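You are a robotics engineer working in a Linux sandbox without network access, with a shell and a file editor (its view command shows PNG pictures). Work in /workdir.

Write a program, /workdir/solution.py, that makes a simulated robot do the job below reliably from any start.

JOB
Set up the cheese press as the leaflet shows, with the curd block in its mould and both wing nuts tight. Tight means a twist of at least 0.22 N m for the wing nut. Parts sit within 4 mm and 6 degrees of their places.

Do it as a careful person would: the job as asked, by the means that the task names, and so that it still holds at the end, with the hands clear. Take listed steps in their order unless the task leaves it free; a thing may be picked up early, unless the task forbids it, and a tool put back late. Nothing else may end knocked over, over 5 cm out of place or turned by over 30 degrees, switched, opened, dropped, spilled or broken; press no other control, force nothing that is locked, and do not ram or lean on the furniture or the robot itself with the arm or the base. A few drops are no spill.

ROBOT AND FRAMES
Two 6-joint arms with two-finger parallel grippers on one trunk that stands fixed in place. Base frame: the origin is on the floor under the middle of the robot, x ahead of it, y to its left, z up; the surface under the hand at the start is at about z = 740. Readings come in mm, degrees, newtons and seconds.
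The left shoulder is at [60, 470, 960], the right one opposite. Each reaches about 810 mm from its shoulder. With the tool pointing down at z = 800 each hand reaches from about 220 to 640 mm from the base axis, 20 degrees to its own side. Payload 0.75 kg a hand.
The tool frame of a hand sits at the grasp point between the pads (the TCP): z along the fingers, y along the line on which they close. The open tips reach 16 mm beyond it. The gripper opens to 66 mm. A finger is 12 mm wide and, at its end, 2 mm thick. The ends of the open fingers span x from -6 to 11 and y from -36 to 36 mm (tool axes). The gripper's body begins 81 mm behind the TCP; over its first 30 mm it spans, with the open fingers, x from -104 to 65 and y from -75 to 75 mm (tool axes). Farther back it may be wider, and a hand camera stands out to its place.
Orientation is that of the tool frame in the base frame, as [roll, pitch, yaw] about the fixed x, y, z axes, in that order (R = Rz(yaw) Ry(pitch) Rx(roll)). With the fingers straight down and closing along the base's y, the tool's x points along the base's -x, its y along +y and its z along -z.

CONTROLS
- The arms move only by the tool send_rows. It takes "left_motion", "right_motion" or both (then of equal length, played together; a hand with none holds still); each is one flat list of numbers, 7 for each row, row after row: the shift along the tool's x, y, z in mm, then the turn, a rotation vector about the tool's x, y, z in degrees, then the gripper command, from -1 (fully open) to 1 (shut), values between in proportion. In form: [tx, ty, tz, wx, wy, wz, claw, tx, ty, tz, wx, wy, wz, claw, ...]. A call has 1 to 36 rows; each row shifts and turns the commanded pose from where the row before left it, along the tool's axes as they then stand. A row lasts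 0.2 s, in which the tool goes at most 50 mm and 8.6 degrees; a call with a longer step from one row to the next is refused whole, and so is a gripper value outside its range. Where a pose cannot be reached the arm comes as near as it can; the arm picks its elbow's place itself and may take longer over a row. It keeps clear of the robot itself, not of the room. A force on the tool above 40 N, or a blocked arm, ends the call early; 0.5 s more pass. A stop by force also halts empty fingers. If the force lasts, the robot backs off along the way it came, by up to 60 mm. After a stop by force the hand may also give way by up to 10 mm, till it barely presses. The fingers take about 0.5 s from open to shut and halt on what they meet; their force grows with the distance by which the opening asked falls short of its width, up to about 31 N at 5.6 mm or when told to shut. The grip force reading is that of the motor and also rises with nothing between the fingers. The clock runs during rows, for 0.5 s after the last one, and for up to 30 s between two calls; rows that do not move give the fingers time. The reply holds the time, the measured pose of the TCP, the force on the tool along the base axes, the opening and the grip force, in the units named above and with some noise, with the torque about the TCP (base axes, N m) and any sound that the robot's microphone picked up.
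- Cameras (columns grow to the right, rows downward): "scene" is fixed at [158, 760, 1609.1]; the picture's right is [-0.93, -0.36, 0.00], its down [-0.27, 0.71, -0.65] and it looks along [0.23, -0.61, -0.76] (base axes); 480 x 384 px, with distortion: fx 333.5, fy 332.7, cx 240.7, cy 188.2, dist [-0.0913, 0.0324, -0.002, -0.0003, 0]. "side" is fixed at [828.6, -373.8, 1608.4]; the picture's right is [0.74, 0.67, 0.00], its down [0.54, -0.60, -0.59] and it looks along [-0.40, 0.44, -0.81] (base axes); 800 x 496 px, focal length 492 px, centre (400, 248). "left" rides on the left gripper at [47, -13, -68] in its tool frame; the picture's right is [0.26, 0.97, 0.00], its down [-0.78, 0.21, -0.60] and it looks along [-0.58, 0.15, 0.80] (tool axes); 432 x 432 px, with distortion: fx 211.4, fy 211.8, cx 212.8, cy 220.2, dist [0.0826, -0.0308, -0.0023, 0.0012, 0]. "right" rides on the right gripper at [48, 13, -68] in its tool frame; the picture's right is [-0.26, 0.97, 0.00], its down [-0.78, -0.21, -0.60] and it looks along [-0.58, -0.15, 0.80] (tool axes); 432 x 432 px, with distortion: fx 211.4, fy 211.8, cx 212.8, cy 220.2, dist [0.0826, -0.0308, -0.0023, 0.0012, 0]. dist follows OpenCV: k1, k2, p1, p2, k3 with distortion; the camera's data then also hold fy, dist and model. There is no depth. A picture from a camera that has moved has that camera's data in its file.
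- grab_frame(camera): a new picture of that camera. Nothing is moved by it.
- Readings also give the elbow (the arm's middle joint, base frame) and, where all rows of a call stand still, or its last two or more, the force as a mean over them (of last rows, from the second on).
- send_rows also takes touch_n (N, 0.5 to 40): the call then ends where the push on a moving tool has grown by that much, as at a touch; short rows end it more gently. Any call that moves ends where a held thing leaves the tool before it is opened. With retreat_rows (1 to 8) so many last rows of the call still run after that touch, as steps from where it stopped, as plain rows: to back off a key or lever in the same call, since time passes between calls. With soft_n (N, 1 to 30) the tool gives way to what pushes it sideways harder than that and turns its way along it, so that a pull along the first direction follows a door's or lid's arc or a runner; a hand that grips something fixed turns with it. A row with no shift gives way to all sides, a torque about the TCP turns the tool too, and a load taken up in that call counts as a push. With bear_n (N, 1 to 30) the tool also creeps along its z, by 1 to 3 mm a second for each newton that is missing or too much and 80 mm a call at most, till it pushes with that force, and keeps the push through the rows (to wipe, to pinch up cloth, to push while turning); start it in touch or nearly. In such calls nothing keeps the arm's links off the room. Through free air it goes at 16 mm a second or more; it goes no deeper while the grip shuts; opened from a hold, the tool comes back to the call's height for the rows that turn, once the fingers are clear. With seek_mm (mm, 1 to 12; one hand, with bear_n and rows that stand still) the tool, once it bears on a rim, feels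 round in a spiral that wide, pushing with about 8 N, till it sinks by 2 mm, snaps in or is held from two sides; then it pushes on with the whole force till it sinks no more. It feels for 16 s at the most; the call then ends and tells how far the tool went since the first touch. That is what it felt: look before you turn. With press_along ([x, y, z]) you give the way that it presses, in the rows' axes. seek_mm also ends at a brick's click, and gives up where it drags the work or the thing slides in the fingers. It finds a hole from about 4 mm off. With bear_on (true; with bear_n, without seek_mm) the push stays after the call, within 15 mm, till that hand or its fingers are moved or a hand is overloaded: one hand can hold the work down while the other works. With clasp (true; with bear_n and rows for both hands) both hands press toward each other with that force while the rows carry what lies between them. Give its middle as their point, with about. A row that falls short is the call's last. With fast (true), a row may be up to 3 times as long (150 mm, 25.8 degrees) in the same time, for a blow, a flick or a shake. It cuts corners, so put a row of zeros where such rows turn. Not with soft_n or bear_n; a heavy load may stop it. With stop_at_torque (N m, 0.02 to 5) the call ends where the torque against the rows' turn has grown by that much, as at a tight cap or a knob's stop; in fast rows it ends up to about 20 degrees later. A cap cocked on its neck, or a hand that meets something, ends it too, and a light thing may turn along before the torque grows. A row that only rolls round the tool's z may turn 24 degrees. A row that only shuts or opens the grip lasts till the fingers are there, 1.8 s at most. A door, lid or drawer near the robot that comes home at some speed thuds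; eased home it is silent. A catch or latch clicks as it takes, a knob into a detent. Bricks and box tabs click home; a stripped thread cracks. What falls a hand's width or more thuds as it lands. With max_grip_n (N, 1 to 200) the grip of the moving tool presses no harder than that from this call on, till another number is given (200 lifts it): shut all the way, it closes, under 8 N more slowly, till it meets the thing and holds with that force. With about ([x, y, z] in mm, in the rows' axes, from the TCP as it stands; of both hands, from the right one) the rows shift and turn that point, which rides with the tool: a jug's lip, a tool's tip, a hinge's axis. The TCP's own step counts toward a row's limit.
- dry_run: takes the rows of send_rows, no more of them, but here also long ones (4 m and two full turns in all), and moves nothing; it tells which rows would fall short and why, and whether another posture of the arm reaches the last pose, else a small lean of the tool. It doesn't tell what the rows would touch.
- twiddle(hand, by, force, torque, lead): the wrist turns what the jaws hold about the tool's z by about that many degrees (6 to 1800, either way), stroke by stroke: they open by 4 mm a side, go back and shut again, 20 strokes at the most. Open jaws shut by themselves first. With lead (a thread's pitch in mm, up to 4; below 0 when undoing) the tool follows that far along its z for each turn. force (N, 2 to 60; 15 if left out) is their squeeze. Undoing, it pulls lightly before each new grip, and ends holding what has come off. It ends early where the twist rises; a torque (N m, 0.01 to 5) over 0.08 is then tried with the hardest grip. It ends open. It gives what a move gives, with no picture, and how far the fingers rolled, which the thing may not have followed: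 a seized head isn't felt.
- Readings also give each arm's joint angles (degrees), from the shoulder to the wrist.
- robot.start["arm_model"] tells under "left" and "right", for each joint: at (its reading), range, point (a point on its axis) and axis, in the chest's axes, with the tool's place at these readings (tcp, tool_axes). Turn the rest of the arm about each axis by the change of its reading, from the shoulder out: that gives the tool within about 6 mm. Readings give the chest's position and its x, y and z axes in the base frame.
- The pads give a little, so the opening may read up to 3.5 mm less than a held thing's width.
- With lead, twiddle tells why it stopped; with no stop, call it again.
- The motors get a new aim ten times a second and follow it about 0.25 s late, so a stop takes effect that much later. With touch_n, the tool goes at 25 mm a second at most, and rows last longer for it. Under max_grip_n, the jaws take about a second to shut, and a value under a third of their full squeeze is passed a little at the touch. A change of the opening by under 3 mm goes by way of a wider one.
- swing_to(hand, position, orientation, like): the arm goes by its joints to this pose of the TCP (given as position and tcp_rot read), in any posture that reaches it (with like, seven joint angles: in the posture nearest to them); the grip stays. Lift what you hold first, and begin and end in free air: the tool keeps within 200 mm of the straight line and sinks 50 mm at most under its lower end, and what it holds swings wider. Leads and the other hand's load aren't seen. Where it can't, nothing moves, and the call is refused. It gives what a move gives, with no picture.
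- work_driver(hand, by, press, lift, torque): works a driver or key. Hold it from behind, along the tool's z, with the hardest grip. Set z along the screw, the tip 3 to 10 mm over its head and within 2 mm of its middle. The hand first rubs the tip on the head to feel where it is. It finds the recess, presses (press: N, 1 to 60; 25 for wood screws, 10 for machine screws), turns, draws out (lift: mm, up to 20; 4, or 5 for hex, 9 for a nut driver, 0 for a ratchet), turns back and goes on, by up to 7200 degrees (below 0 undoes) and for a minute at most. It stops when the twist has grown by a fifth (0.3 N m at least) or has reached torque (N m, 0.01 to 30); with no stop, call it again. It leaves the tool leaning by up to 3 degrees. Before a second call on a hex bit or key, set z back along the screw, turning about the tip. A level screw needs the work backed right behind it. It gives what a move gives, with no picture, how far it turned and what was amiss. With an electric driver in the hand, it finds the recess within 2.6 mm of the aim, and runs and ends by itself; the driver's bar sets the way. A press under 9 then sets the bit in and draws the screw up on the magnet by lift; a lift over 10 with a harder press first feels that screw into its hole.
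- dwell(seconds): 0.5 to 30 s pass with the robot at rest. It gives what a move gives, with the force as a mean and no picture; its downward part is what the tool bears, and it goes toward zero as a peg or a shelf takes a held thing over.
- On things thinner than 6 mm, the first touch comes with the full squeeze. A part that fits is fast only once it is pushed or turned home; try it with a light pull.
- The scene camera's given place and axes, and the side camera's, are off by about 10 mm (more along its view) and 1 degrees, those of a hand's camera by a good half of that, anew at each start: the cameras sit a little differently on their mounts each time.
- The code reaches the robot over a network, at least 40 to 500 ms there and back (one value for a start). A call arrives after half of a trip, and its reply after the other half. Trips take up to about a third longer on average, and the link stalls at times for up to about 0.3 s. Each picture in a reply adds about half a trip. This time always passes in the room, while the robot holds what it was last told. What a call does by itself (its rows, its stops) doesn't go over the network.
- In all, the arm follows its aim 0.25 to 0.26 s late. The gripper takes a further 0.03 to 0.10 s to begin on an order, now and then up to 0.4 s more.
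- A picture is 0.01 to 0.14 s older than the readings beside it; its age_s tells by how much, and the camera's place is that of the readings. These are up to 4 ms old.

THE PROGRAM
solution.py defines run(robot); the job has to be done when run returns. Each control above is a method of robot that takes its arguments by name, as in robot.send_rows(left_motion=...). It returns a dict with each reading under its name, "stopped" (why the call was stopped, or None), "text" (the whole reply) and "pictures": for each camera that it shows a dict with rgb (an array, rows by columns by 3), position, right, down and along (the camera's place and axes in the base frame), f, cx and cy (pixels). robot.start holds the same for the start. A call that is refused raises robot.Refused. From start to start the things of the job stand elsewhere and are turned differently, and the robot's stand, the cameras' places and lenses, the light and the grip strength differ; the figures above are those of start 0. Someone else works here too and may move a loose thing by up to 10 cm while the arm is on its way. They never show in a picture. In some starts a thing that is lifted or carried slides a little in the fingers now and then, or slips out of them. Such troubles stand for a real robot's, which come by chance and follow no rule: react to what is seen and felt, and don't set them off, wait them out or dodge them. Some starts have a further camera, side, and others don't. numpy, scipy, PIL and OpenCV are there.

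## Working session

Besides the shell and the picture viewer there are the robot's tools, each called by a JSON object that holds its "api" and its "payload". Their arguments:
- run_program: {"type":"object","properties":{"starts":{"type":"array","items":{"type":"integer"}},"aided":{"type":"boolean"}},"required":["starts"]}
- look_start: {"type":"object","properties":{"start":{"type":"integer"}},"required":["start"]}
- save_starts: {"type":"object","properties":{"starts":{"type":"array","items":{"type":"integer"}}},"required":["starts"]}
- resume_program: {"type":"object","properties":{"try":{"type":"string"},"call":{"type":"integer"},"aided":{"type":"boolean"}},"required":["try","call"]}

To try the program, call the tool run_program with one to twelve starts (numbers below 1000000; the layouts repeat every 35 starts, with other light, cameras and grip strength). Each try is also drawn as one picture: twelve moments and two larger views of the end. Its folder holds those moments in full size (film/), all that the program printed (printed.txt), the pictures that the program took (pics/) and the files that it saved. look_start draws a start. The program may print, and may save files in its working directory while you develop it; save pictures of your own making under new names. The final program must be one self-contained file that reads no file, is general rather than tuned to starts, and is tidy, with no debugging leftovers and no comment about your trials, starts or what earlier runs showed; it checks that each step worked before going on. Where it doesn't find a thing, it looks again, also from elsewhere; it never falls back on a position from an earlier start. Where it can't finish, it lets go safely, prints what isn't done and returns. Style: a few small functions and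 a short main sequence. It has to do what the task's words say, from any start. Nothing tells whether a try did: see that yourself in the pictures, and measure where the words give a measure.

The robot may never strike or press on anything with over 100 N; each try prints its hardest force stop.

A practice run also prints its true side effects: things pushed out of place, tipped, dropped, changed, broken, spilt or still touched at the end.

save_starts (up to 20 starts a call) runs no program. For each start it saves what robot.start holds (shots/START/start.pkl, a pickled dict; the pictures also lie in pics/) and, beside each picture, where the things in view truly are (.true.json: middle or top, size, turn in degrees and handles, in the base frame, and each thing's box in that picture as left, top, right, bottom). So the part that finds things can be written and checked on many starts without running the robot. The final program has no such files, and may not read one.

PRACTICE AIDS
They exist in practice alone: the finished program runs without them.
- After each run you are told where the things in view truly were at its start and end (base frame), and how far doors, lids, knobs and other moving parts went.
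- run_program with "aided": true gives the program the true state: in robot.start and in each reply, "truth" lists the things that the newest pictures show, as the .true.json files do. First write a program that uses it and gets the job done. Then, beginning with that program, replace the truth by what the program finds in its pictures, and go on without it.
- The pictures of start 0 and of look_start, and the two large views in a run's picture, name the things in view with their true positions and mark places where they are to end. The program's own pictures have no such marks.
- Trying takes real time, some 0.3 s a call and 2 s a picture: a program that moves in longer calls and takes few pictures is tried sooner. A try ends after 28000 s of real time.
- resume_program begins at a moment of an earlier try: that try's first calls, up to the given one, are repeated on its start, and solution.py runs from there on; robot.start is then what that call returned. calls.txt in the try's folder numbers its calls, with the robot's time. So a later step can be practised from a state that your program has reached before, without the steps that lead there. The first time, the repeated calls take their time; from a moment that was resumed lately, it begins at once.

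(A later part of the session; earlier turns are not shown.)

```bash
cd /workdir; cat src/d_arm0.py src/e_scene.py
```

```text
class Arm:
    def __init__(self, robot, side):
        self.robot, self.side = robot, side
        model = robot.start["arm_model"][side]
        chest = frame(robot.start["chest position"], np.transpose(robot.start["chest axes"]))
        joints = apply(chest, [model["point"][1], model["point"][3], model["point"][5], model["tcp"]])
        self.shoulder, self.links = joints[0], norm(np.diff(joints, axis=0), axis=1)
        self.offset = np.zeros(6)
        self.claw = -1.0
        self.read(robot.start)
        self.aim = self.joints.copy()

    def forward(self, q):
        upper, fore, hand = self.links
        return (shift(*self.shoulder) @ turn("z", q[0]) @ turn("y", q[1]) @ shift(upper) @ turn("y", q[2]) @ shift(fore)
                @ turn("x", q[3]) @ turn("y", q[4]) @ turn("x", q[5]) @ shift(hand) @ turn("y", 90))

    def inverse(self, pose):
        upper, fore, hand = self.links
        x, y, z = pose[:3, 3] - hand * pose[:3, 2] - self.shoulder
        span = math.hypot(x, y, z)
        bend = math.acos(min((span ** 2 - upper ** 2 - fore ** 2) / (2 * upper * fore), 1))
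        pitch = -math.asin(z / span) - math.atan2(fore * math.sin(bend), upper + fore * math.cos(bend))
        arm = np.degrees([math.atan2(y, x), pitch, bend])
        m = (turn("z", arm[0]) @ turn("y", arm[1] + arm[2])).T @ pose @ turn("y", -90)
        return np.r_[arm, np.degrees([math.atan2(m[1, 0], -m[2, 0]), math.acos(m[0, 0]), math.atan2(m[0, 1], m[0, 2])])]

    def read(self, reply):
        self.reply = reply
        axes = Rotation.from_euler("xyz", reply[self.side + "_tcp_rot"], degrees=True).as_matrix()
        self.joints = self.inverse(frame(reply[self.side + "_position"], axes))

    def steps(self, start, end, count):
        poses = [self.forward(q) for q in np.linspace(start, end, count + 1)]
        return np.array([untwist(inv(a) @ b) for a, b in zip(poses, poses[1:])])

    def send(self, aims, **options):
        rows = []
        for aim in aims:
            steps = self.steps(self.aim, aim, 6)
            count = math.ceil(6 * max(norm(steps[:, :3], axis=1).max() / 42, norm(steps[:, 3:], axis=1).max() / 7.5, 0.01))
            rows += [[*step, self.claw] for step in self.steps(self.aim, aim, count).tolist()]
            self.aim = np.array(aim)
        for i in range(0, len(rows), 36):
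            self.read(self.robot.send_rows(**{self.side + "_motion": sum(rows[i:i + 36], [])}, **options))
            if self.reply["stopped"]:
                print(self.reply['text'])
                self.aim = self.joints.copy()
                return False
        return True

    def true_pose(self, joints):
        return self.forward(joints + self.offset)

# ---------------------------------------------------------------- finding the parts

LEVEL, ROUGH, TILTED = (10, 10, 1.5, 0.7, 0.7, 6), (15, 15, 15, 4, 4, 6), (10, 10, 8, 10, 10, 6)


class Part:
    def __init__(self, kind, pose):
        self.kind, self.shape, self.pose = kind, SHAPES[kind], pose
        self.seat = None
        self.sightings = []

    @property
    def spot(self):
        return self.pose[:2, 3]


def solids(parts, but=None):
    return [(part.shape, part.pose) for part in parts if part is not but]


def gap(shape, pose, others):
    """The least distance from a shape to the others; below zero where they overlap."""
    least = 99.0
    for other, place in others:
        if norm(pose[:3, 3] - place[:3, 3]) < shape.radius + other.radius + 20:
            relative = inv(place) @ pose
            least = min(least, other.distances(apply(relative, shape.probes)).min(),
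                        shape.distances(apply(inv(relative), other.probes)).min())
    return least


def sight(view, kind, pose, spread, others, prior=None):
    """Fits a part in a view, and scores the fit by its edges and colour."""
    shape = SHAPES[kind]
    spans = (8, 6, 4, 3, 2, 2) if shape.radius > 40 else (4, 3, 2, 2)
    found = view.fit(shape, pose, spread, others, prior, spans)
    return found._replace(quality=found.quality * view.agreement(kind, found.pose, others))


def find(views, kind, known, count=1, spread=LEVEL):
    """The `count` best supported parts of a kind that lie on the table, clear of the known ones."""
    others, seen = solids(known), []
    spread = np.maximum(spread, TILTED) if kind == "curd" else spread
    for view in views:
        taken = np.zeros(view.blind.shape, np.uint8)
        for part in known:
            taken |= cv2.dilate(view.silhouette(part.shape, part.pose), np.ones((3, 3)))
        in_front = [(part.shape, part.pose) for part in known if part.kind in ("base", "mould", "curd")]
        for guess in view.guesses(kind, TABLE + 6 * (kind == "curd"), taken, count + 2):
            found = sight(view, kind, guess, spread, in_front)
            if found.quality > 0.27 and found.share > 0.2 and (taken & view.mask(kind) == 0).any():
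                seen.append((view, found))
    parts = []
    while seen and len(parts) < count:
        weights = np.array([(s.quality - 0.15) * s.share for _, s in seen])
        spots = np.array([s.pose[:2, 3] for _, s in seen])
        distances = norm(spots[:, None] - spots, axis=2)
        near = distances < 12 + 3 * spread[2] * (kind != "curd") + SHAPES[kind].radius / 15
        best = (near @ weights + weights).argmax()
        part = Part(kind, seen[best][1].pose)
        closest = {seen[i][0]: seen[i][1] for i in np.argsort(weights) if near[best, i]}
        if gap(part.shape, part.pose, others + solids(parts)) > -10 and not behind_leaflet(part, known):
            part.sightings = [(view, inv(view.pose) @ s.pose, s.information) for view, s in closest.items() if s.share > 0.4 or kind == "leaflet"]
            part.support = near[best] @ weights
            parts.append(part)
        seen = [s for s, distance in zip(seen, distances[best]) if distance > 15]
    return parts


def behind_leaflet(part, known):
    places = [apply(inv(other.pose), part.pose[:3, 3]) for other in known if other.kind == "leaflet"]
    return any(abs(x) < 230 and y > -96 for x, y, _ in places)


def calibrate(arms, parts):
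    """Finds the joint offsets with which all sightings of each part agree and the parts lie flat on the table."""
    size = 6 * (len(arms) + len(parts))
    for tolerance in (60, 20, 8, 4, 3, 3):
        matrix, pull = np.zeros((size, size)), np.zeros(size)
        matrix[:12, :12], pull[:12] = np.eye(12) / 9, -np.concatenate([arm.offset for arm in arms]) / 9
        for i, part in enumerate(parts):
            own = np.arange(6) + 6 * (len(arms) + i)
            level = flat(*part.spot, heading(part.pose[:, 0]))
            stiffness = np.array((99, 99, 10, 15, 15, 99) if part.kind in ("curd", "leaflet") else (99, 99, 0.4, 0.2, 0.2, 99)) ** -2.0
            matrix[own, own] += stiffness
            pull[own] -= stiffness * untwist(inv(level) @ part.pose)
            for view, local, information in part.sightings:
                arm = view.arm
                poses = [arm.true_pose(view.joints + nudge) @ arm.mount @ local for nudge in np.eye(7, 6, -1) * 0.01]
                half_turn = turn("z", 0 if poses[0][:3, 0] @ part.pose[:3, 0] > 0 else 180)
                errors = np.array([untwist(inv(pose) @ part.pose @ half_turn) for pose in poses])
                slopes = np.zeros((6, size))
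                slopes[:, np.arange(6) + 6 * arms.index(arm)] = (errors[1:] - errors[0]).T * 100
                slopes[:, own] = np.kron(np.eye(2), half_turn[:3, :3])
                weight = inv(2 * inv(information + 1e-4 * np.eye(6)) + np.diag(np.repeat((0.7, 0.25), 3) ** 2))
                weight /= 1 + errors[0] @ weight @ errors[0] / tolerance ** 2
                matrix += slopes.T @ weight @ slopes
                pull -= slopes.T @ weight @ errors[0]
        steps = np.linalg.solve(matrix, pull).reshape(-1, 6)
        for arm, step in zip(arms, steps):
            arm.offset += step
        for part, step in zip(parts, steps[len(arms):]):
            part.pose = part.pose @ twist(step)
```

```bash
cd /workdir; cat solution.py; echo ------; cat dev/dv.py; echo -----; cat dev/u3.py; echo -----; cat dev/u4.py; echo ----; cat dev/mock0.py; echo ----; cat dev/e1.py; echo; cat dev/e2.py; cat dev/pics.py; cat dev/truth.py; ls runs
```

```text
"""Sets up the cheese press: grid, mould, curd, press block, cross bar, sleeves and wing nuts."""
import math

import cv2
import numpy as np
from numpy.linalg import inv, norm
from scipy.optimize import least_squares
from scipy.spatial import ConvexHull
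from scipy.spatial.transform import Rotation

TABLE = 740.0


# ---------------------------------------------------------------- poses (4 x 4, mm and degrees)

def shift(x=0.0, y=0.0, z=0.0):
    pose = np.eye(4)
    pose[:3, 3] = x, y, z
    return pose


def turn(axis, angle):
    i, j = {"x": (1, 2), "y": (2, 0), "z": (0, 1)}[axis]
    pose = np.eye(4)
    pose[i, i] = pose[j, j] = math.cos(math.radians(angle))
    pose[j, i] = math.sin(math.radians(angle))
    pose[i, j] = -pose[j, i]
    return pose


def frame(position, axes):
    pose = shift(*position)
    pose[:3, :3] = axes
    return pose


def twist(step):
    """The pose given by a shift and a rotation vector."""
    return frame(step[:3], cv2.Rodrigues(np.radians(step[3:]))[0])


def untwist(pose):
    return np.r_[pose[:3, 3], Rotation.from_matrix(pose[:3, :3]).as_rotvec(degrees=True)]


def apply(pose, points):
    return np.asarray(points) @ pose[:3, :3].T + pose[:3, 3]


def flat(x, y, yaw, z=TABLE):
    return shift(x, y, z) @ turn("z", yaw)


def heading(vector):
    return math.degrees(math.atan2(vector[1], vector[0]))


def downward(lean=0.0):
    """Tool axes for fingers that point down, and by `lean` along x."""
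    return turn("y", 180 - lean)

class Arm:
    def __init__(self, robot, side):
        self.robot, self.side = robot, side
        model = robot.start["arm_model"][side]
        chest = frame(robot.start["chest position"], np.transpose(robot.start["chest axes"]))
        joints = apply(chest, [model["point"][1], model["point"][3], model["point"][5], model["tcp"]])
        self.shoulder, self.links = joints[0], norm(np.diff(joints, axis=0), axis=1)
        self.offset = np.zeros(6)
        self.claw = -1.0
        self.read(robot.start)
        self.aim = self.joints.copy()

    def forward(self, q):
        upper, fore, hand = self.links
        return (shift(*self.shoulder) @ turn("z", q[0]) @ turn("y", q[1]) @ shift(upper) @ turn("y", q[2]) @ shift(fore)
                @ turn("x", q[3]) @ turn("y", q[4]) @ turn("x", q[5]) @ shift(hand) @ turn("y", 90))

    def inverse(self, pose):
        upper, fore, hand = self.links
        x, y, z = pose[:3, 3] - hand * pose[:3, 2] - self.shoulder
        span = math.hypot(x, y, z)
        bend = math.acos(min((span ** 2 - upper ** 2 - fore ** 2) / (2 * upper * fore), 1))
        pitch = -math.asin(z / span) - math.atan2(fore * math.sin(bend), upper + fore * math.cos(bend))
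        arm = np.degrees([math.atan2(y, x), pitch, bend])
        m = (turn("z", arm[0]) @ turn("y", arm[1] + arm[2])).T @ pose @ turn("y", -90)
        return np.r_[arm, np.degrees([math.atan2(m[1, 0], -m[2, 0]), math.acos(m[0, 0]), math.atan2(m[0, 1], m[0, 2])])]

    def read(self, reply):
        self.reply = reply
        axes = Rotation.from_euler("xyz", reply[self.side + "_tcp_rot"], degrees=True).as_matrix()
        self.joints = self.inverse(frame(reply[self.side + "_position"], axes))

    def steps(self, start, end, count):
        poses = [self.forward(q) for q in np.linspace(start, end, count + 1)]
        return np.array([untwist(inv(a) @ b) for a, b in zip(poses, poses[1:])])

    def send(self, aims, **options):
        rows = []
        for aim in aims:
            steps = self.steps(self.aim, aim, 6)
            count = math.ceil(6 * max(norm(steps[:, :3], axis=1).max() / 42, norm(steps[:, 3:], axis=1).max() / 7.5, 0.01))
            rows += [[*step, self.claw] for step in self.steps(self.aim, aim, count).tolist()]
            self.aim = np.array(aim)
        for i in range(0, len(rows), 36):
            self.read(self.robot.send_rows(**{self.side + "_motion": sum(rows[i:i + 36], [])}, **options))
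            if self.reply["stopped"]:
                print(self.reply['text'])
                self.aim = self.joints.copy()
                return False
        return True
import pickle
def run(robot):
    np.set_printoptions(suppress=True,linewidth=200,precision=2)
    A={s:Arm(robot,s) for s in ('left','right')}
    a=A['left']; a.send([a.inverse(flat(260,480,0,1020)@downward())])
    a=A['right']
    def show(l):
        r=a.reply; print(l,r['t'],r['right_position'],r['right_tcp_rot'],r['right_joint angles'],a.aim-a.joints)
    for x,y,z in ((370,-70,995),(330,-200,900)):
        a.send([a.inverse(flat(x,y,30,z)@downward(10))]); show('move')
        for i in range(5): a.read(robot.dwell(seconds=.5)); show('dwell')
        for i in range(3): a.send([a.aim]); show('still')
        for i in range(2):
            p=robot.grab_frame(camera='right')['pictures']['right']; print(p['position'].tolist(),p['along'].tolist())
    q0=a.aim.copy()
    for k in (.2,.4,.6,.8,1,1,.8,.6,.4,.2,0,-.2):
        a.send([q0+k*np.array([1,0,0,0,0,0])]*3); show('j1 %.1f'%k)
------
import pickle,glob,sys,time,json
import numpy as np
np.set_printoptions(suppress=True,linewidth=200,precision=2)
def load(*names,g=None):
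    for n in names: exec(compile(open(f'/workdir/src/{n}.py').read(),n,'exec'),g)
load('a_geometry','b_shapes','c_view',g=globals())
def mosaic(ims,n,f='/workdir/view/a.png'):
    ims=list(ims)
    while len(ims)%n: ims.append(ims[0]*0)
    cv2.imwrite(f,np.vstack([np.hstack(ims[i:i+n]) for i in range(0,len(ims),n)]))
def draw(v,items,size=432,zoom=False,label='',blind=True):
    P=[(v.outline(s,T)[1],c) for s,T,c in items]; c=np.array([215.5,215.5]); r=216
    if zoom and sum(len(p) for p,_ in P):
        uv=np.vstack([p for p,_ in P]); c=(uv.min(0)+uv.max(0))/2; r=np.ptp(uv,axis=0).max()/2+10
    s=size/2/r; M=np.array([[-s,0,size/2+s*c[0]],[0,-s,size/2+s*c[1]]])
    im=v.rgb[...,::-1].copy()
    if blind: im[...,2]=np.clip(im[...,2]+40*v.blind,0,255)
    im=cv2.warpAffine(im,M,(size,size),flags=cv2.INTER_CUBIC if s>=1 else cv2.INTER_AREA)
    for p,col in P:
        for u in p: cv2.circle(im,tuple(((M@np.r_[u,1])*8).round().astype(int).tolist()),5,col,-1,cv2.LINE_AA,3)
    cv2.putText(im,label,(3,size-6),0,.45,(0,0,255),1,cv2.LINE_AA)
    return im
def toolpose(r,h): return frame(r[h+'_position'],Rotation.from_euler('xyz',r[h+'_tcp_rot'],degrees=True).as_matrix())
def truth(s):
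    T=[]
    for f in glob.glob(f'/workdir/shots/{s%35}/pics/*.true.json'):
        for t in json.load(open(f))['things']:
            if not any(u['name']==t['name'] and u['centre']==t['centre'] for u in T): T.append(t)
    K={'press base':'base','drain grid':'grid','cheese mould':'mould','curd block':'curd','press block':'block','cross bar':'bar','spacer sleeve':'sleeve','wing nut':'nut','curd board':'board','leaflet':'leaflet'}
    return [(K[t['name']],t) for t in T]
-----
import sys; sys.path.insert(0,'dev')
from dv import *
load('d_arm0',g=globals())
def views(s,run='008'):
    st,log,srv,sc=pickle.load(open(f'runs/{run}_start{s}/log.pkl','rb'))
    class R: start=st
    A={h:Arm(R,h) for h in ('left','right')}; V=[]; F=Shape(fingers(66))
    for h,a in A.items():
        T=toolpose(st,h); a.mount=find_mount(st['pictures'][h],T,66); a.nominal=inv(T)@camera_pose(st['pictures'][h])
    for h,q,r,g in log:
        a=A[h]; p=g['pictures'][h]; v=View(p); v.pose=a.mount; v.cover(F,np.eye(4)); v.arm=a; v.joints=a.inverse(camera_pose(p)@inv(a.nominal))
        v.pose=a.forward(v.joints)@a.mount; V.append(v)
    return A,V
if __name__=='__main__':
    s=int(sys.argv[1]); A,V=views(s); ims=[]
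    for n,v in enumerate(V):
        items=[];out=[];t=time.time(); taken=np.zeros((432,432),np.uint8)
        for kind in COLOURS:
            S=[v.fit(SHAPES[kind],g,(15,15,15,4,4,6),spans=(8,6,4,3,2,2) if SHAPES[kind].radius>40 else (4,3,2,2)) for g in v.guesses(kind,TABLE,taken,3)]
            S=sorted([(x.quality*v.agreement(kind,x.pose),x) for x in S],key=lambda t:-t[0])
            for i,(sc,x) in enumerate(S):
                if sc>.15: out.append(f'{kind} {x.pose[0,3]:.0f},{x.pose[1,3]:.0f} {sc:.2f}/{x.quality:.2f}/{x.share:.1f}')
                if sc>.3 and i<1+(kind in('nut','sleeve')): items.append((SHAPES[kind],x.pose,(0,255,0))); taken|=v.silhouette(SHAPES[kind],x.pose)*(kind!='base')
        print(n,round(time.time()-t,1),' | '.join(out)); ims.append(draw(v,items,blind=False))
    mosaic(ims,4)
-----
import sys; sys.path.insert(0,'dev')
from u3 import *
import dv
load('e_scene',g=globals())
def survey(A,V):
    for spread,kinds in ((ROUGH,('leaflet','base','bar','mould','board','grid','block')),(LEVEL,COLOURS)):
        parts=[]
        for kind in kinds: parts+=find(V,kind,parts,2 if kind in('nut','sleeve') else 1,spread)
        calibrate(list(A.values()),parts)
        for v in V: v.pose=v.arm.true_pose(v.joints)@v.arm.mount
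    return parts
def report(s,parts):
    out=[]
    for p in parts:
        c=apply(p.pose,[0,0,20 if p.kind=='curd' else 0]); T=[t for k,t in truth(s) if k==p.kind]
        y=heading(p.pose[:,0])
        if not T: out.append(f'{p.kind}({len(p.sightings)},{p.support:.1f}) at {c[0]:.0f},{c[1]:.0f},{y:.0f}'); continue
        t=min(T,key=lambda t:norm(c[:2]-t['centre'][:2])); d=c[:2]-t['centre'][:2]
        out.append(f"{p.kind}({len(p.sightings)},{p.support:.1f}) {d[0]:.0f},{d[1]:.0f},{((y-t['yaw']+90)%180-90)*(p.kind!='sleeve'):.0f}"+(f" z{c[2]-t['centre'][2]:.0f} T{np.degrees(np.arccos(p.pose[2,2])):.0f}/{t['tilt']}" if p.kind=='curd' else ''))
    return ' | '.join(out)
if __name__=='__main__':
  for s in map(int,sys.argv[1:]):
    t=time.time(); A,V=views(s); parts=survey(A,V)
    print(s,round(time.time()-t),A['left'].offset,A['right'].offset); print('  ',report(s,parts),flush=True)
    pickle.dump(({h:a.offset for h,a in A.items()},[(p.kind,p.pose) for p in parts]),open(f'dev/sv{s}.pkl','wb'))
    mosaic([draw(v,[(p.shape,p.pose,(0,255,0)) for p in parts],blind=False) for v in V],4,f'view/s{s}.png')
----
import pickle,numpy as np,sys,os
exec(open('/workdir/solution.py').read())
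class R:
    def __init__(s,n):
        s.start=pickle.load(open(f'/workdir/shots/{n}/start.pkl','rb')); s.r=dict(s.start)
    def send_rows(s,**k):
        for h in ('left','right'):
            if h+'_motion' in k:
                T=frame(s.r[h+'_position'],Rotation.from_euler('xyz',s.r[h+'_tcp_rot'],degrees=True).as_matrix())
                rows=np.reshape(k[h+'_motion'],(-1,7)); assert 0<len(rows)<=36
                for r in rows:
                    assert norm(r[:3])<=50 and norm(r[3:6])<=8.6,r; T=T@twist(r[:6])
                s.r[h+'_position']=T[:3,3]; s.r[h+'_tcp_rot']=Rotation.from_matrix(T[:3,:3]).as_euler('xyz',degrees=True)
        return dict(s.r)
    def grab_frame(s,camera): return s.start
os.chdir('/tmp')
for n in range(35): run(R(n))
print('ok')
----
import pickle
def run(robot):
    A={s:Arm(robot,s) for s in ('left','right')}; log=[]; srv=[]
    park=lambda a,m:a.send([a.inverse(flat(260,-480*m,0,1020)@downward())])
    for a,m in ((A['left'],-1),(A['right'],1)): park(a,m)
    for a,m in ((A['left'],-1),(A['right'],1)):
        for x,y,yaw,lean in ((290,-450,-15,0),(300,-220,0,-10),(280,-40,10,0),(420,-60,45,10),(460,-200,0,0),(480,-400,15,-10)):
            a.send([a.inverse(flat(x,y*m,yaw*m,995)@downward(lean))])
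            g=robot.grab_frame(camera=a.side); log.append((a.side,a.joints,a.reply,g))
        if m==1:
            a.send([a.inverse(flat(370,-70,30,995)@downward(10))]); q0=a.aim.copy()
            for k in [0,.3,.6,.9,1.2,1.5,1.5,1.2,.9,.6,.3,0,-.3,-.6,-.9,-1.2,-1.5,-1.5,-1.2,-.9,-.6,-.3,0,.3,.6,.9,3,3,-3,-3]:
                a.send([q0+k*np.array([.6,1,1,1,1,1])]); srv.append((a.aim-q0,a.joints-q0,a.reply['right_wrist_force'],a.reply['right_wrist_torque'],a.reply['t']))
        park(a,m)
    sc=robot.grab_frame(camera='scene')
    pickle.dump((robot.start,log,srv,sc),open('log.pkl','wb'))

import pickle
def run(robot):
    np.set_printoptions(suppress=True,linewidth=200,precision=2)
    A={s:Arm(robot,s) for s in ('left','right')}
    a=A['left']; a.send([a.inverse(flat(260,480,0,1020)@downward())])
    a=A['right']
    def show(l):
        r=a.reply; print(l,r['t'],r['right_position'],r['right_tcp_rot'],r['right_joint angles'],a.aim-a.joints)
    for x,y,z in ((370,-70,995),(330,-200,900)):
        a.send([a.inverse(flat(x,y,30,z)@downward(10))]); show('move')
        for i in range(5): a.read(robot.dwell(seconds=.5)); show('dwell')
        for i in range(3): a.send([a.aim]); show('still')
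        for i in range(2):
            p=robot.grab_frame(camera='right')['pictures']['right']; print(p['position'].tolist(),p['along'].tolist())
    q0=a.aim.copy()
    for k in (.2,.4,.6,.8,1,1,.8,.6,.4,.2,0,-.2):
        a.send([q0+k*np.array([1,0,0,0,0,0])]*3); show('j1 %.1f'%k)
import cv2,numpy as np,glob,sys
run=glob.glob(f'/workdir/runs/{sys.argv[1]}*')[0]
fs=[f for f in sorted(glob.glob(run+'/pics/*.png'),key=lambda f:int(f.split('/')[-1].split('_')[0])) if ('left' in f or 'right' in f) and '/000_' not in f]
sel=eval(sys.argv[2]) if len(sys.argv)>2 else range(len(fs)); n=int(sys.argv[3]) if len(sys.argv)>3 else 4; s=float(sys.argv[4]) if len(sys.argv)>4 else 1
ims=[]
for k in sel:
    if k>=len(fs): break
    f=fs[k]; i=cv2.resize(cv2.rotate(cv2.imread(f),cv2.ROTATE_180),None,fx=s,fy=s,interpolation=cv2.INTER_CUBIC if s>1 else cv2.INTER_AREA); cv2.putText(i,f'{k}:'+f.split('/')[-1][:-4],(5,i.shape[0]-8),0,.6,(0,0,255),2); ims.append(i)
while len(ims)%n: ims.append(ims[0]*0)
cv2.imwrite('/workdir/view/a.png',np.vstack([np.hstack(ims[i:i+n]) for i in range(0,len(ims),n)])); print(len(fs),'pics')
import json,glob
def truth(s):
    T=[]
    for f in glob.glob(f'/workdir/shots/{s}/pics/*.true.json'):
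        for t in json.load(open(f))['things']:
            if not any(u['name']==t['name'] and u['centre']==t['centre'] for u in T): T.append(t)
    return sorted(T,key=lambda t:t['name'])
if __name__=='__main__':
  sizes={}
  for s in range(35):
    T=truth(s)
    print(s,' | '.join(f"{t['name'].split()[0][:4]+t['name'].split()[-1][:2]} {t['centre'][0]:.0f},{t['centre'][1]:.0f},{t['yaw']:.0f}"+(f" T{t['tilt']}" if t['tilt'] else '') for t in T))
    for t in T: sizes.setdefault(t['name'],set()).add((tuple(t['size']),tuple(t['foot_top_z'])))
  print(sizes)
003_start0
004_start0
005_start0
006_start0
008_start12
008_start16
008_start18
008_start19
008_start20
008_start29
008_start4
008_start7
009_start16
```

```bash
cd /workdir; python3 dev/truth.py
```

```text
0 cheemo 450,363,28 | crosba 376,-235,-2 | curdbl 459,534,130 | draigr 525,228,-131 | presba 501,44,8 | presbl 301,-108,-159 | spacsl 551,-316,72 | spacsl 250,99,-51 | wingnu 332,134,-102 | wingnu 548,-208,49
1 cheemo 338,112,94 | crosba 537,-326,80 | curdbl 474,330,-45 T10 | curdbo 525,400,-85 | draigr 602,253,87 | leafle 766,69,-87 | presba 516,17,63 | presbl 348,-283,33 | spacsl 390,-416,94 | spacsl 670,-278,-102 | wingnu 283,-3,107 | wingnu 315,-151,104
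2 cheemo 440,251,-78 | crosba 340,-181,23 | curdbl 333,207,-42 | curdbo 470,370,-90 | draigr 553,245,-71 | presba 480,20,-90 | presbl 354,-337,-14 | spacsl 634,-334,-97 | spacsl 330,-70,72 | wingnu 609,53,-171 | wingnu 515,-265,-113
3 cheemo 472,255,68 | crosba 542,-196,172 | curdbl 571,462,162 T17 | curdbo 512,383,-83 | draigr 303,96,120 | presba 537,21,97 | presbl 412,-317,-6 | spacsl 285,-221,-63 | spacsl 593,-279,-113 | wingnu 384,-26,124 | wingnu 283,-139,137
4 cheemo 423,225,166 | crosba 602,-1,-86 | curdbl 494,482,1 T22 | draigr 305,23,-117 | presba 480,-18,-90 | presbl 476,-233,49 | spacsl 284,-150,-58 | spacsl 606,-325,-2 | wingnu 489,-363,24 | wingnu 328,-307,166
5 cheemo 393,336,-63 | crosba 406,-370,8 | curdbl 588,407,105 | curdbo 552,429,-58 | draigr 524,239,78 | presba 321,78,-11 | presbl 377,-127,-92 | spacsl 510,41,100 | spacsl 458,-227,140 | wingnu 522,87,-177 | wingnu 460,-119,152
6 cheemo 409,237,111 | crosba 684,-293,-12 | curdbl 591,313,36 | curdbo 470,420,-90 | draigr 473,87,-141 | presba 400,-73,2 | presbl 333,95,-47 | spacsl 409,-324,98 | spacsl 278,-221,-66 | wingnu 579,-185,-148 | wingnu 456,-255,115
7 cheemo 395,318,28 | crosba 705,-195,91 | curdbl 536,288,30 T9 | curdbo 470,470,-90 | draigr 534,346,164 | leafle 720,193,-86 | presba 496,85,-94 | presbl 530,-289,14 | spacsl 408,-87,23 | spacsl 462,-164,89 | wingnu 346,199,-3 | wingnu 395,-190,66
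8 cheemo 389,223,-177 | crosba 653,-451,74 | curdbl 434,375,-174 | curdbo 457,338,-73 | draigr 636,206,10 | presba 401,-17,-50 | presbl 526,-240,-12 | spacsl 630,-281,105 | spacsl 416,-260,116 | wingnu 597,-20,59 | wingnu 267,-309,76
9 cheemo 417,257,10 | crosba 414,-475,131 | curdbl 545,205,-139 | draigr 547,215,-112 | presba 428,-19,-44 | presbl 449,-232,-87 | spacsl 607,-57,118 | spacsl 388,-206,-129 | wingnu 561,-252,10 | wingnu 316,-233,12
10 cheemo 423,265,14 | crosba 611,55,56 | curdbl 477,406,62 | curdbo 426,428,-84 | draigr 605,319,-166 | presba 397,43,70 | presbl 332,-240,-119 | spacsl 510,-225,157 | spacsl 659,-129,92 | wingnu 561,-308,179 | wingnu 455,-211,40
11 cheemo 386,116,179 | crosba 532,-322,-91 | curdbl 344,339,120 T12 | curdbo 364,276,-104 | draigr 533,165,-60 | presba 460,-61,-155 | presbl 351,-347,81 | spacsl 331,-492,-103 | spacsl 467,-431,-116 | wingnu 448,-368,33 | wingnu 593,-357,37
12 cheemo 339,142,19 | crosba 674,-306,-47 | curdbl 502,334,75 T15 | draigr 510,151,-70 | presba 338,-15,-174 | presbl 603,-59,89 | spacsl 372,-189,-82 | spacsl 402,-254,-150 | wingnu 426,-381,128 | wingnu 509,-221,56
13 cheemo 377,225,167 | crosba 589,-257,91 | curdbl 605,453,17 | draigr 541,289,-92 | presba 498,38,-94 | presbl 344,-20,-141 | spacsl 516,-163,148 | spacsl 447,-237,-140 | wingnu 677,-204,119 | wingnu 630,50,-101
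14 cheemo 249,113,-81 | crosba 594,-241,-95 | curdbl 382,493,56 | draigr 562,267,-51 | presba 488,51,-166 | presbl 430,-159,-42 | spacsl 527,-354,-101 | spacsl 331,-282,80 | wingnu 312,-213,130 | wingnu 468,-264,-66
15 cheemo 246,191,-34 | crosba 578,-199,5 | curdbl 552,492,99 T19 | draigr 521,254,100 | presba 489,44,-92 | presbl 231,-116,-122 | spacsl 440,-399,180 | spacsl 330,-304,36 | wingnu 293,-5,139 | wingnu 499,-398,20
16 cheemo 641,81,102 | crosba 639,-170,95 | curdbl 316,344,-45 T9 | draigr 407,326,-173 | presba 436,149,177 | presbl 510,-310,-172 | spacsl 507,-127,-107 | spacsl 398,-330,134 | wingnu 424,-65,-140 | wingnu 428,11,11
17 cheemo 331,238,34 | crosba 621,-57,-89 | curdbl 662,276,171 T7 | curdbo 470,370,-90 | draigr 590,237,-88 | presba 412,44,-14 | presbl 508,-158,-26 | spacsl 348,-198,26 | spacsl 652,-319,-46 | wingnu 405,-141,103 | wingnu 457,-324,-24
18 cheemo 446,168,-143 | crosba 674,-432,-47 | curdbl 641,159,164 T18 | draigr 651,237,84 | presba 407,-52,-121 | presbl 642,-100,-71 | spacsl 410,-337,49 | spacsl 300,-298,-94 | wingnu 367,-245,47 | wingnu 478,-295,175
19 cheemo 336,286,-66 | crosba 720,-172,-43 | curdbl 650,365,-154 | curdbo 570,470,-90 | draigr 611,346,-168 | presba 580,120,-90 | presbl 401,90,-124 | spacsl 422,-127,-150 | spacsl 454,-232,-54 | wingnu 576,-202,-73 | wingnu 700,211,-103
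20 cheemo 317,120,-46 | crosba 501,-152,-165 | curdbl 519,403,10 | curdbo 560,387,-102 | draigr 589,241,168 | presba 521,40,-86 | presbl 640,-294,121 | spacsl 402,-320,96 | spacsl 361,-326,170 | wingnu 260,-134,56 | wingnu 369,6,8
21 cheemo 443,327,169 | crosba 622,-217,-116 | curdbl 378,464,-64 | curdbo 413,433,-87 | draigr 587,306,119 | leafle 771,138,-96 | presba 385,131,0 | presbl 287,-25,106 | spacsl 422,-114,-158 | spacsl 465,-212,-88 | wingnu 555,92,-71 | wingnu 517,-177,-87
22 cheemo 312,266,-82 | crosba 626,-122,-169 | curdbl 490,543,-43 T9 | curdbo 594,553,-74 | draigr 612,366,-99 | presba 548,136,-63 | presbl 330,-35,27 | spacsl 482,-205,-115 | spacsl 430,-220,172 | wingnu 346,150,-41 | wingnu 440,-278,126
23 cheemo 442,261,-25 | crosba 649,-171,-93 | curdbl 666,450,154 T12 | draigr 606,128,90 | presba 377,25,-4 | presbl 382,-142,-44 | spacsl 575,-122,-18 | spacsl 539,-63,86 | wingnu 496,-259,30 | wingnu 440,-319,139
24 cheemo 258,199,107 | crosba 700,-174,-170 | curdbl 477,319,-72 | curdbo 470,470,-90 | draigr 588,311,-1 | leafle 769,158,-93 | presba 469,110,4 | presbl 354,-107,10 | spacsl 450,-42,-36 | spacsl 400,-30,2 | wingnu 472,-96,141 | wingnu 370,-254,-15
25 cheemo 305,134,-20 | crosba 578,-495,137 | curdbl 592,203,17 | curdbo 495,302,-101 | draigr 482,165,-100 | presba 480,-80,-90 | presbl 327,-131,178 | spacsl 611,-107,-123 | spacsl 270,-350,-76 | wingnu 389,-352,174 | wingnu 350,-409,58
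26 cheemo 481,293,92 | crosba 656,-272,114 | curdbl 514,522,-69 T8 | curdbo 468,445,-106 | draigr 607,298,101 | presba 519,45,-78 | presbl 379,-344,-154 | spacsl 434,-199,-135 | spacsl 494,-174,164 | wingnu 335,92,-19 | wingnu 687,108,110
27 cheemo 522,324,-83 | crosba 659,-162,-75 | curdbl 631,323,-114 | curdbo 520,470,-90 | draigr 321,294,110 | presba 451,102,22 | presbl 282,-133,69 | spacsl 627,82,112 | spacsl 503,-180,28 | wingnu 376,-88,-11 | wingnu 568,-104,63
28 cheemo 307,201,-174 | crosba 371,-353,156 | curdbl 502,290,-81 | curdbo 520,420,-90 | draigr 604,279,-97 | presba 563,55,-89 | presbl 689,-160,-154 | spacsl 462,-124,35 | spacsl 516,-165,-175 | wingnu 414,-7,-168 | wingnu 374,-82,177
29 cheemo 364,216,122 | crosba 648,-312,-91 | curdbl 605,194,92 | curdbo 520,370,-90 | draigr 586,198,-87 | presba 529,-9,96 | presbl 345,-45,143 | spacsl 467,-328,-159 | spacsl 544,-286,-69 | wingnu 506,-236,-17 | wingnu 686,-107,112
30 cheemo 440,301,22 | crosba 613,-193,-79 | curdbl 361,507,-48 T7 | curdbo 413,430,-71 | draigr 595,346,76 | presba 438,96,-101 | presbl 461,-185,58 | spacsl 264,-255,-26 | spacsl 336,-88,-93 | wingnu 580,148,-115 | wingnu 544,-186,-78
31 cheemo 295,238,-118 | crosba 696,-267,-61 | curdbl 526,236,-59 | curdbo 470,370,-90 | draigr 529,250,-101 | presba 405,62,178 | presbl 515,-185,-154 | spacsl 386,-165,66 | spacsl 488,-451,162 | wingnu 402,-260,-147 | wingnu 321,-115,-86
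32 cheemo 438,176,-32 | crosba 744,-323,167 | curdbl 502,339,92 T15 | draigr 577,202,7 | presba 388,-29,145 | presbl 299,-360,-39 | spacsl 528,-312,-105 | spacsl 595,-294,-144 | wingnu 546,-392,-170 | wingnu 485,-205,-75
33 cheemo 413,269,-66 | crosba 422,-134,-2 | curdbl 662,367,93 T20 | draigr 632,158,-89 | presba 426,59,167 | presbl 343,-433,1 | spacsl 596,-287,83 | spacsl 239,-182,-154 | wingnu 499,-243,-77 | wingnu 434,-240,-44
34 cheemo 296,151,-49 | crosba 458,-217,161 | curdbl 367,382,65 T9 | draigr 573,196,171 | leafle 735,-88,-80 | presba 506,-21,-89 | presbl 415,-504,-118 | spacsl 292,-22,-104 | spacsl 343,-28,106 | wingnu 412,-386,74 | wingnu 276,-374,0
{'cheese mould': {((104.0, 58.0, 50.0), (740.0, 790.0))}, 'cross bar': {((220.0, 36.0, 18.0), (740.0, 758.0))}, 'curd block': {((92.0, 46.0, 40.0), (740.0, 792.0)), ((92.0, 46.0, 40.0), (740.0, 794.0)), ((92.0, 46.0, 40.0), (740.0, 796.0)), ((92.0, 46.0, 40.0), (740.0, 780.0)), ((92.0, 46.0, 40.0), (740.0, 791.0)), ((92.0, 46.0, 40.0), (740.0, 793.0)), ((92.0, 46.0, 40.0), (740.0, 800.0)), ((92.0, 46.0, 40.0), (752.0, 792.0)), ((92.0, 46.0, 40.0), (740.0, 797.0))}, 'drain grid': {((104.0, 58.0, 12.0), (740.0, 752.0))}, 'press base': {((250.0, 150.0, 175.0), (740.0, 915.0))}, 'press block': {((94.0, 48.0, 40.0), (740.0, 780.0))}, 'spacer sleeve': {((22.0, 22.0, 20.0), (740.0, 760.0))}, 'wing nut': {((46.0, 18.0, 24.0), (740.0, 764.0))}, 'curd board': {((90.0, 140.0, 12.0), (740.0, 752.0))}, 'leaflet': {((420.0, 193.0, 265.0), (740.0, 1005.0))}}
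```

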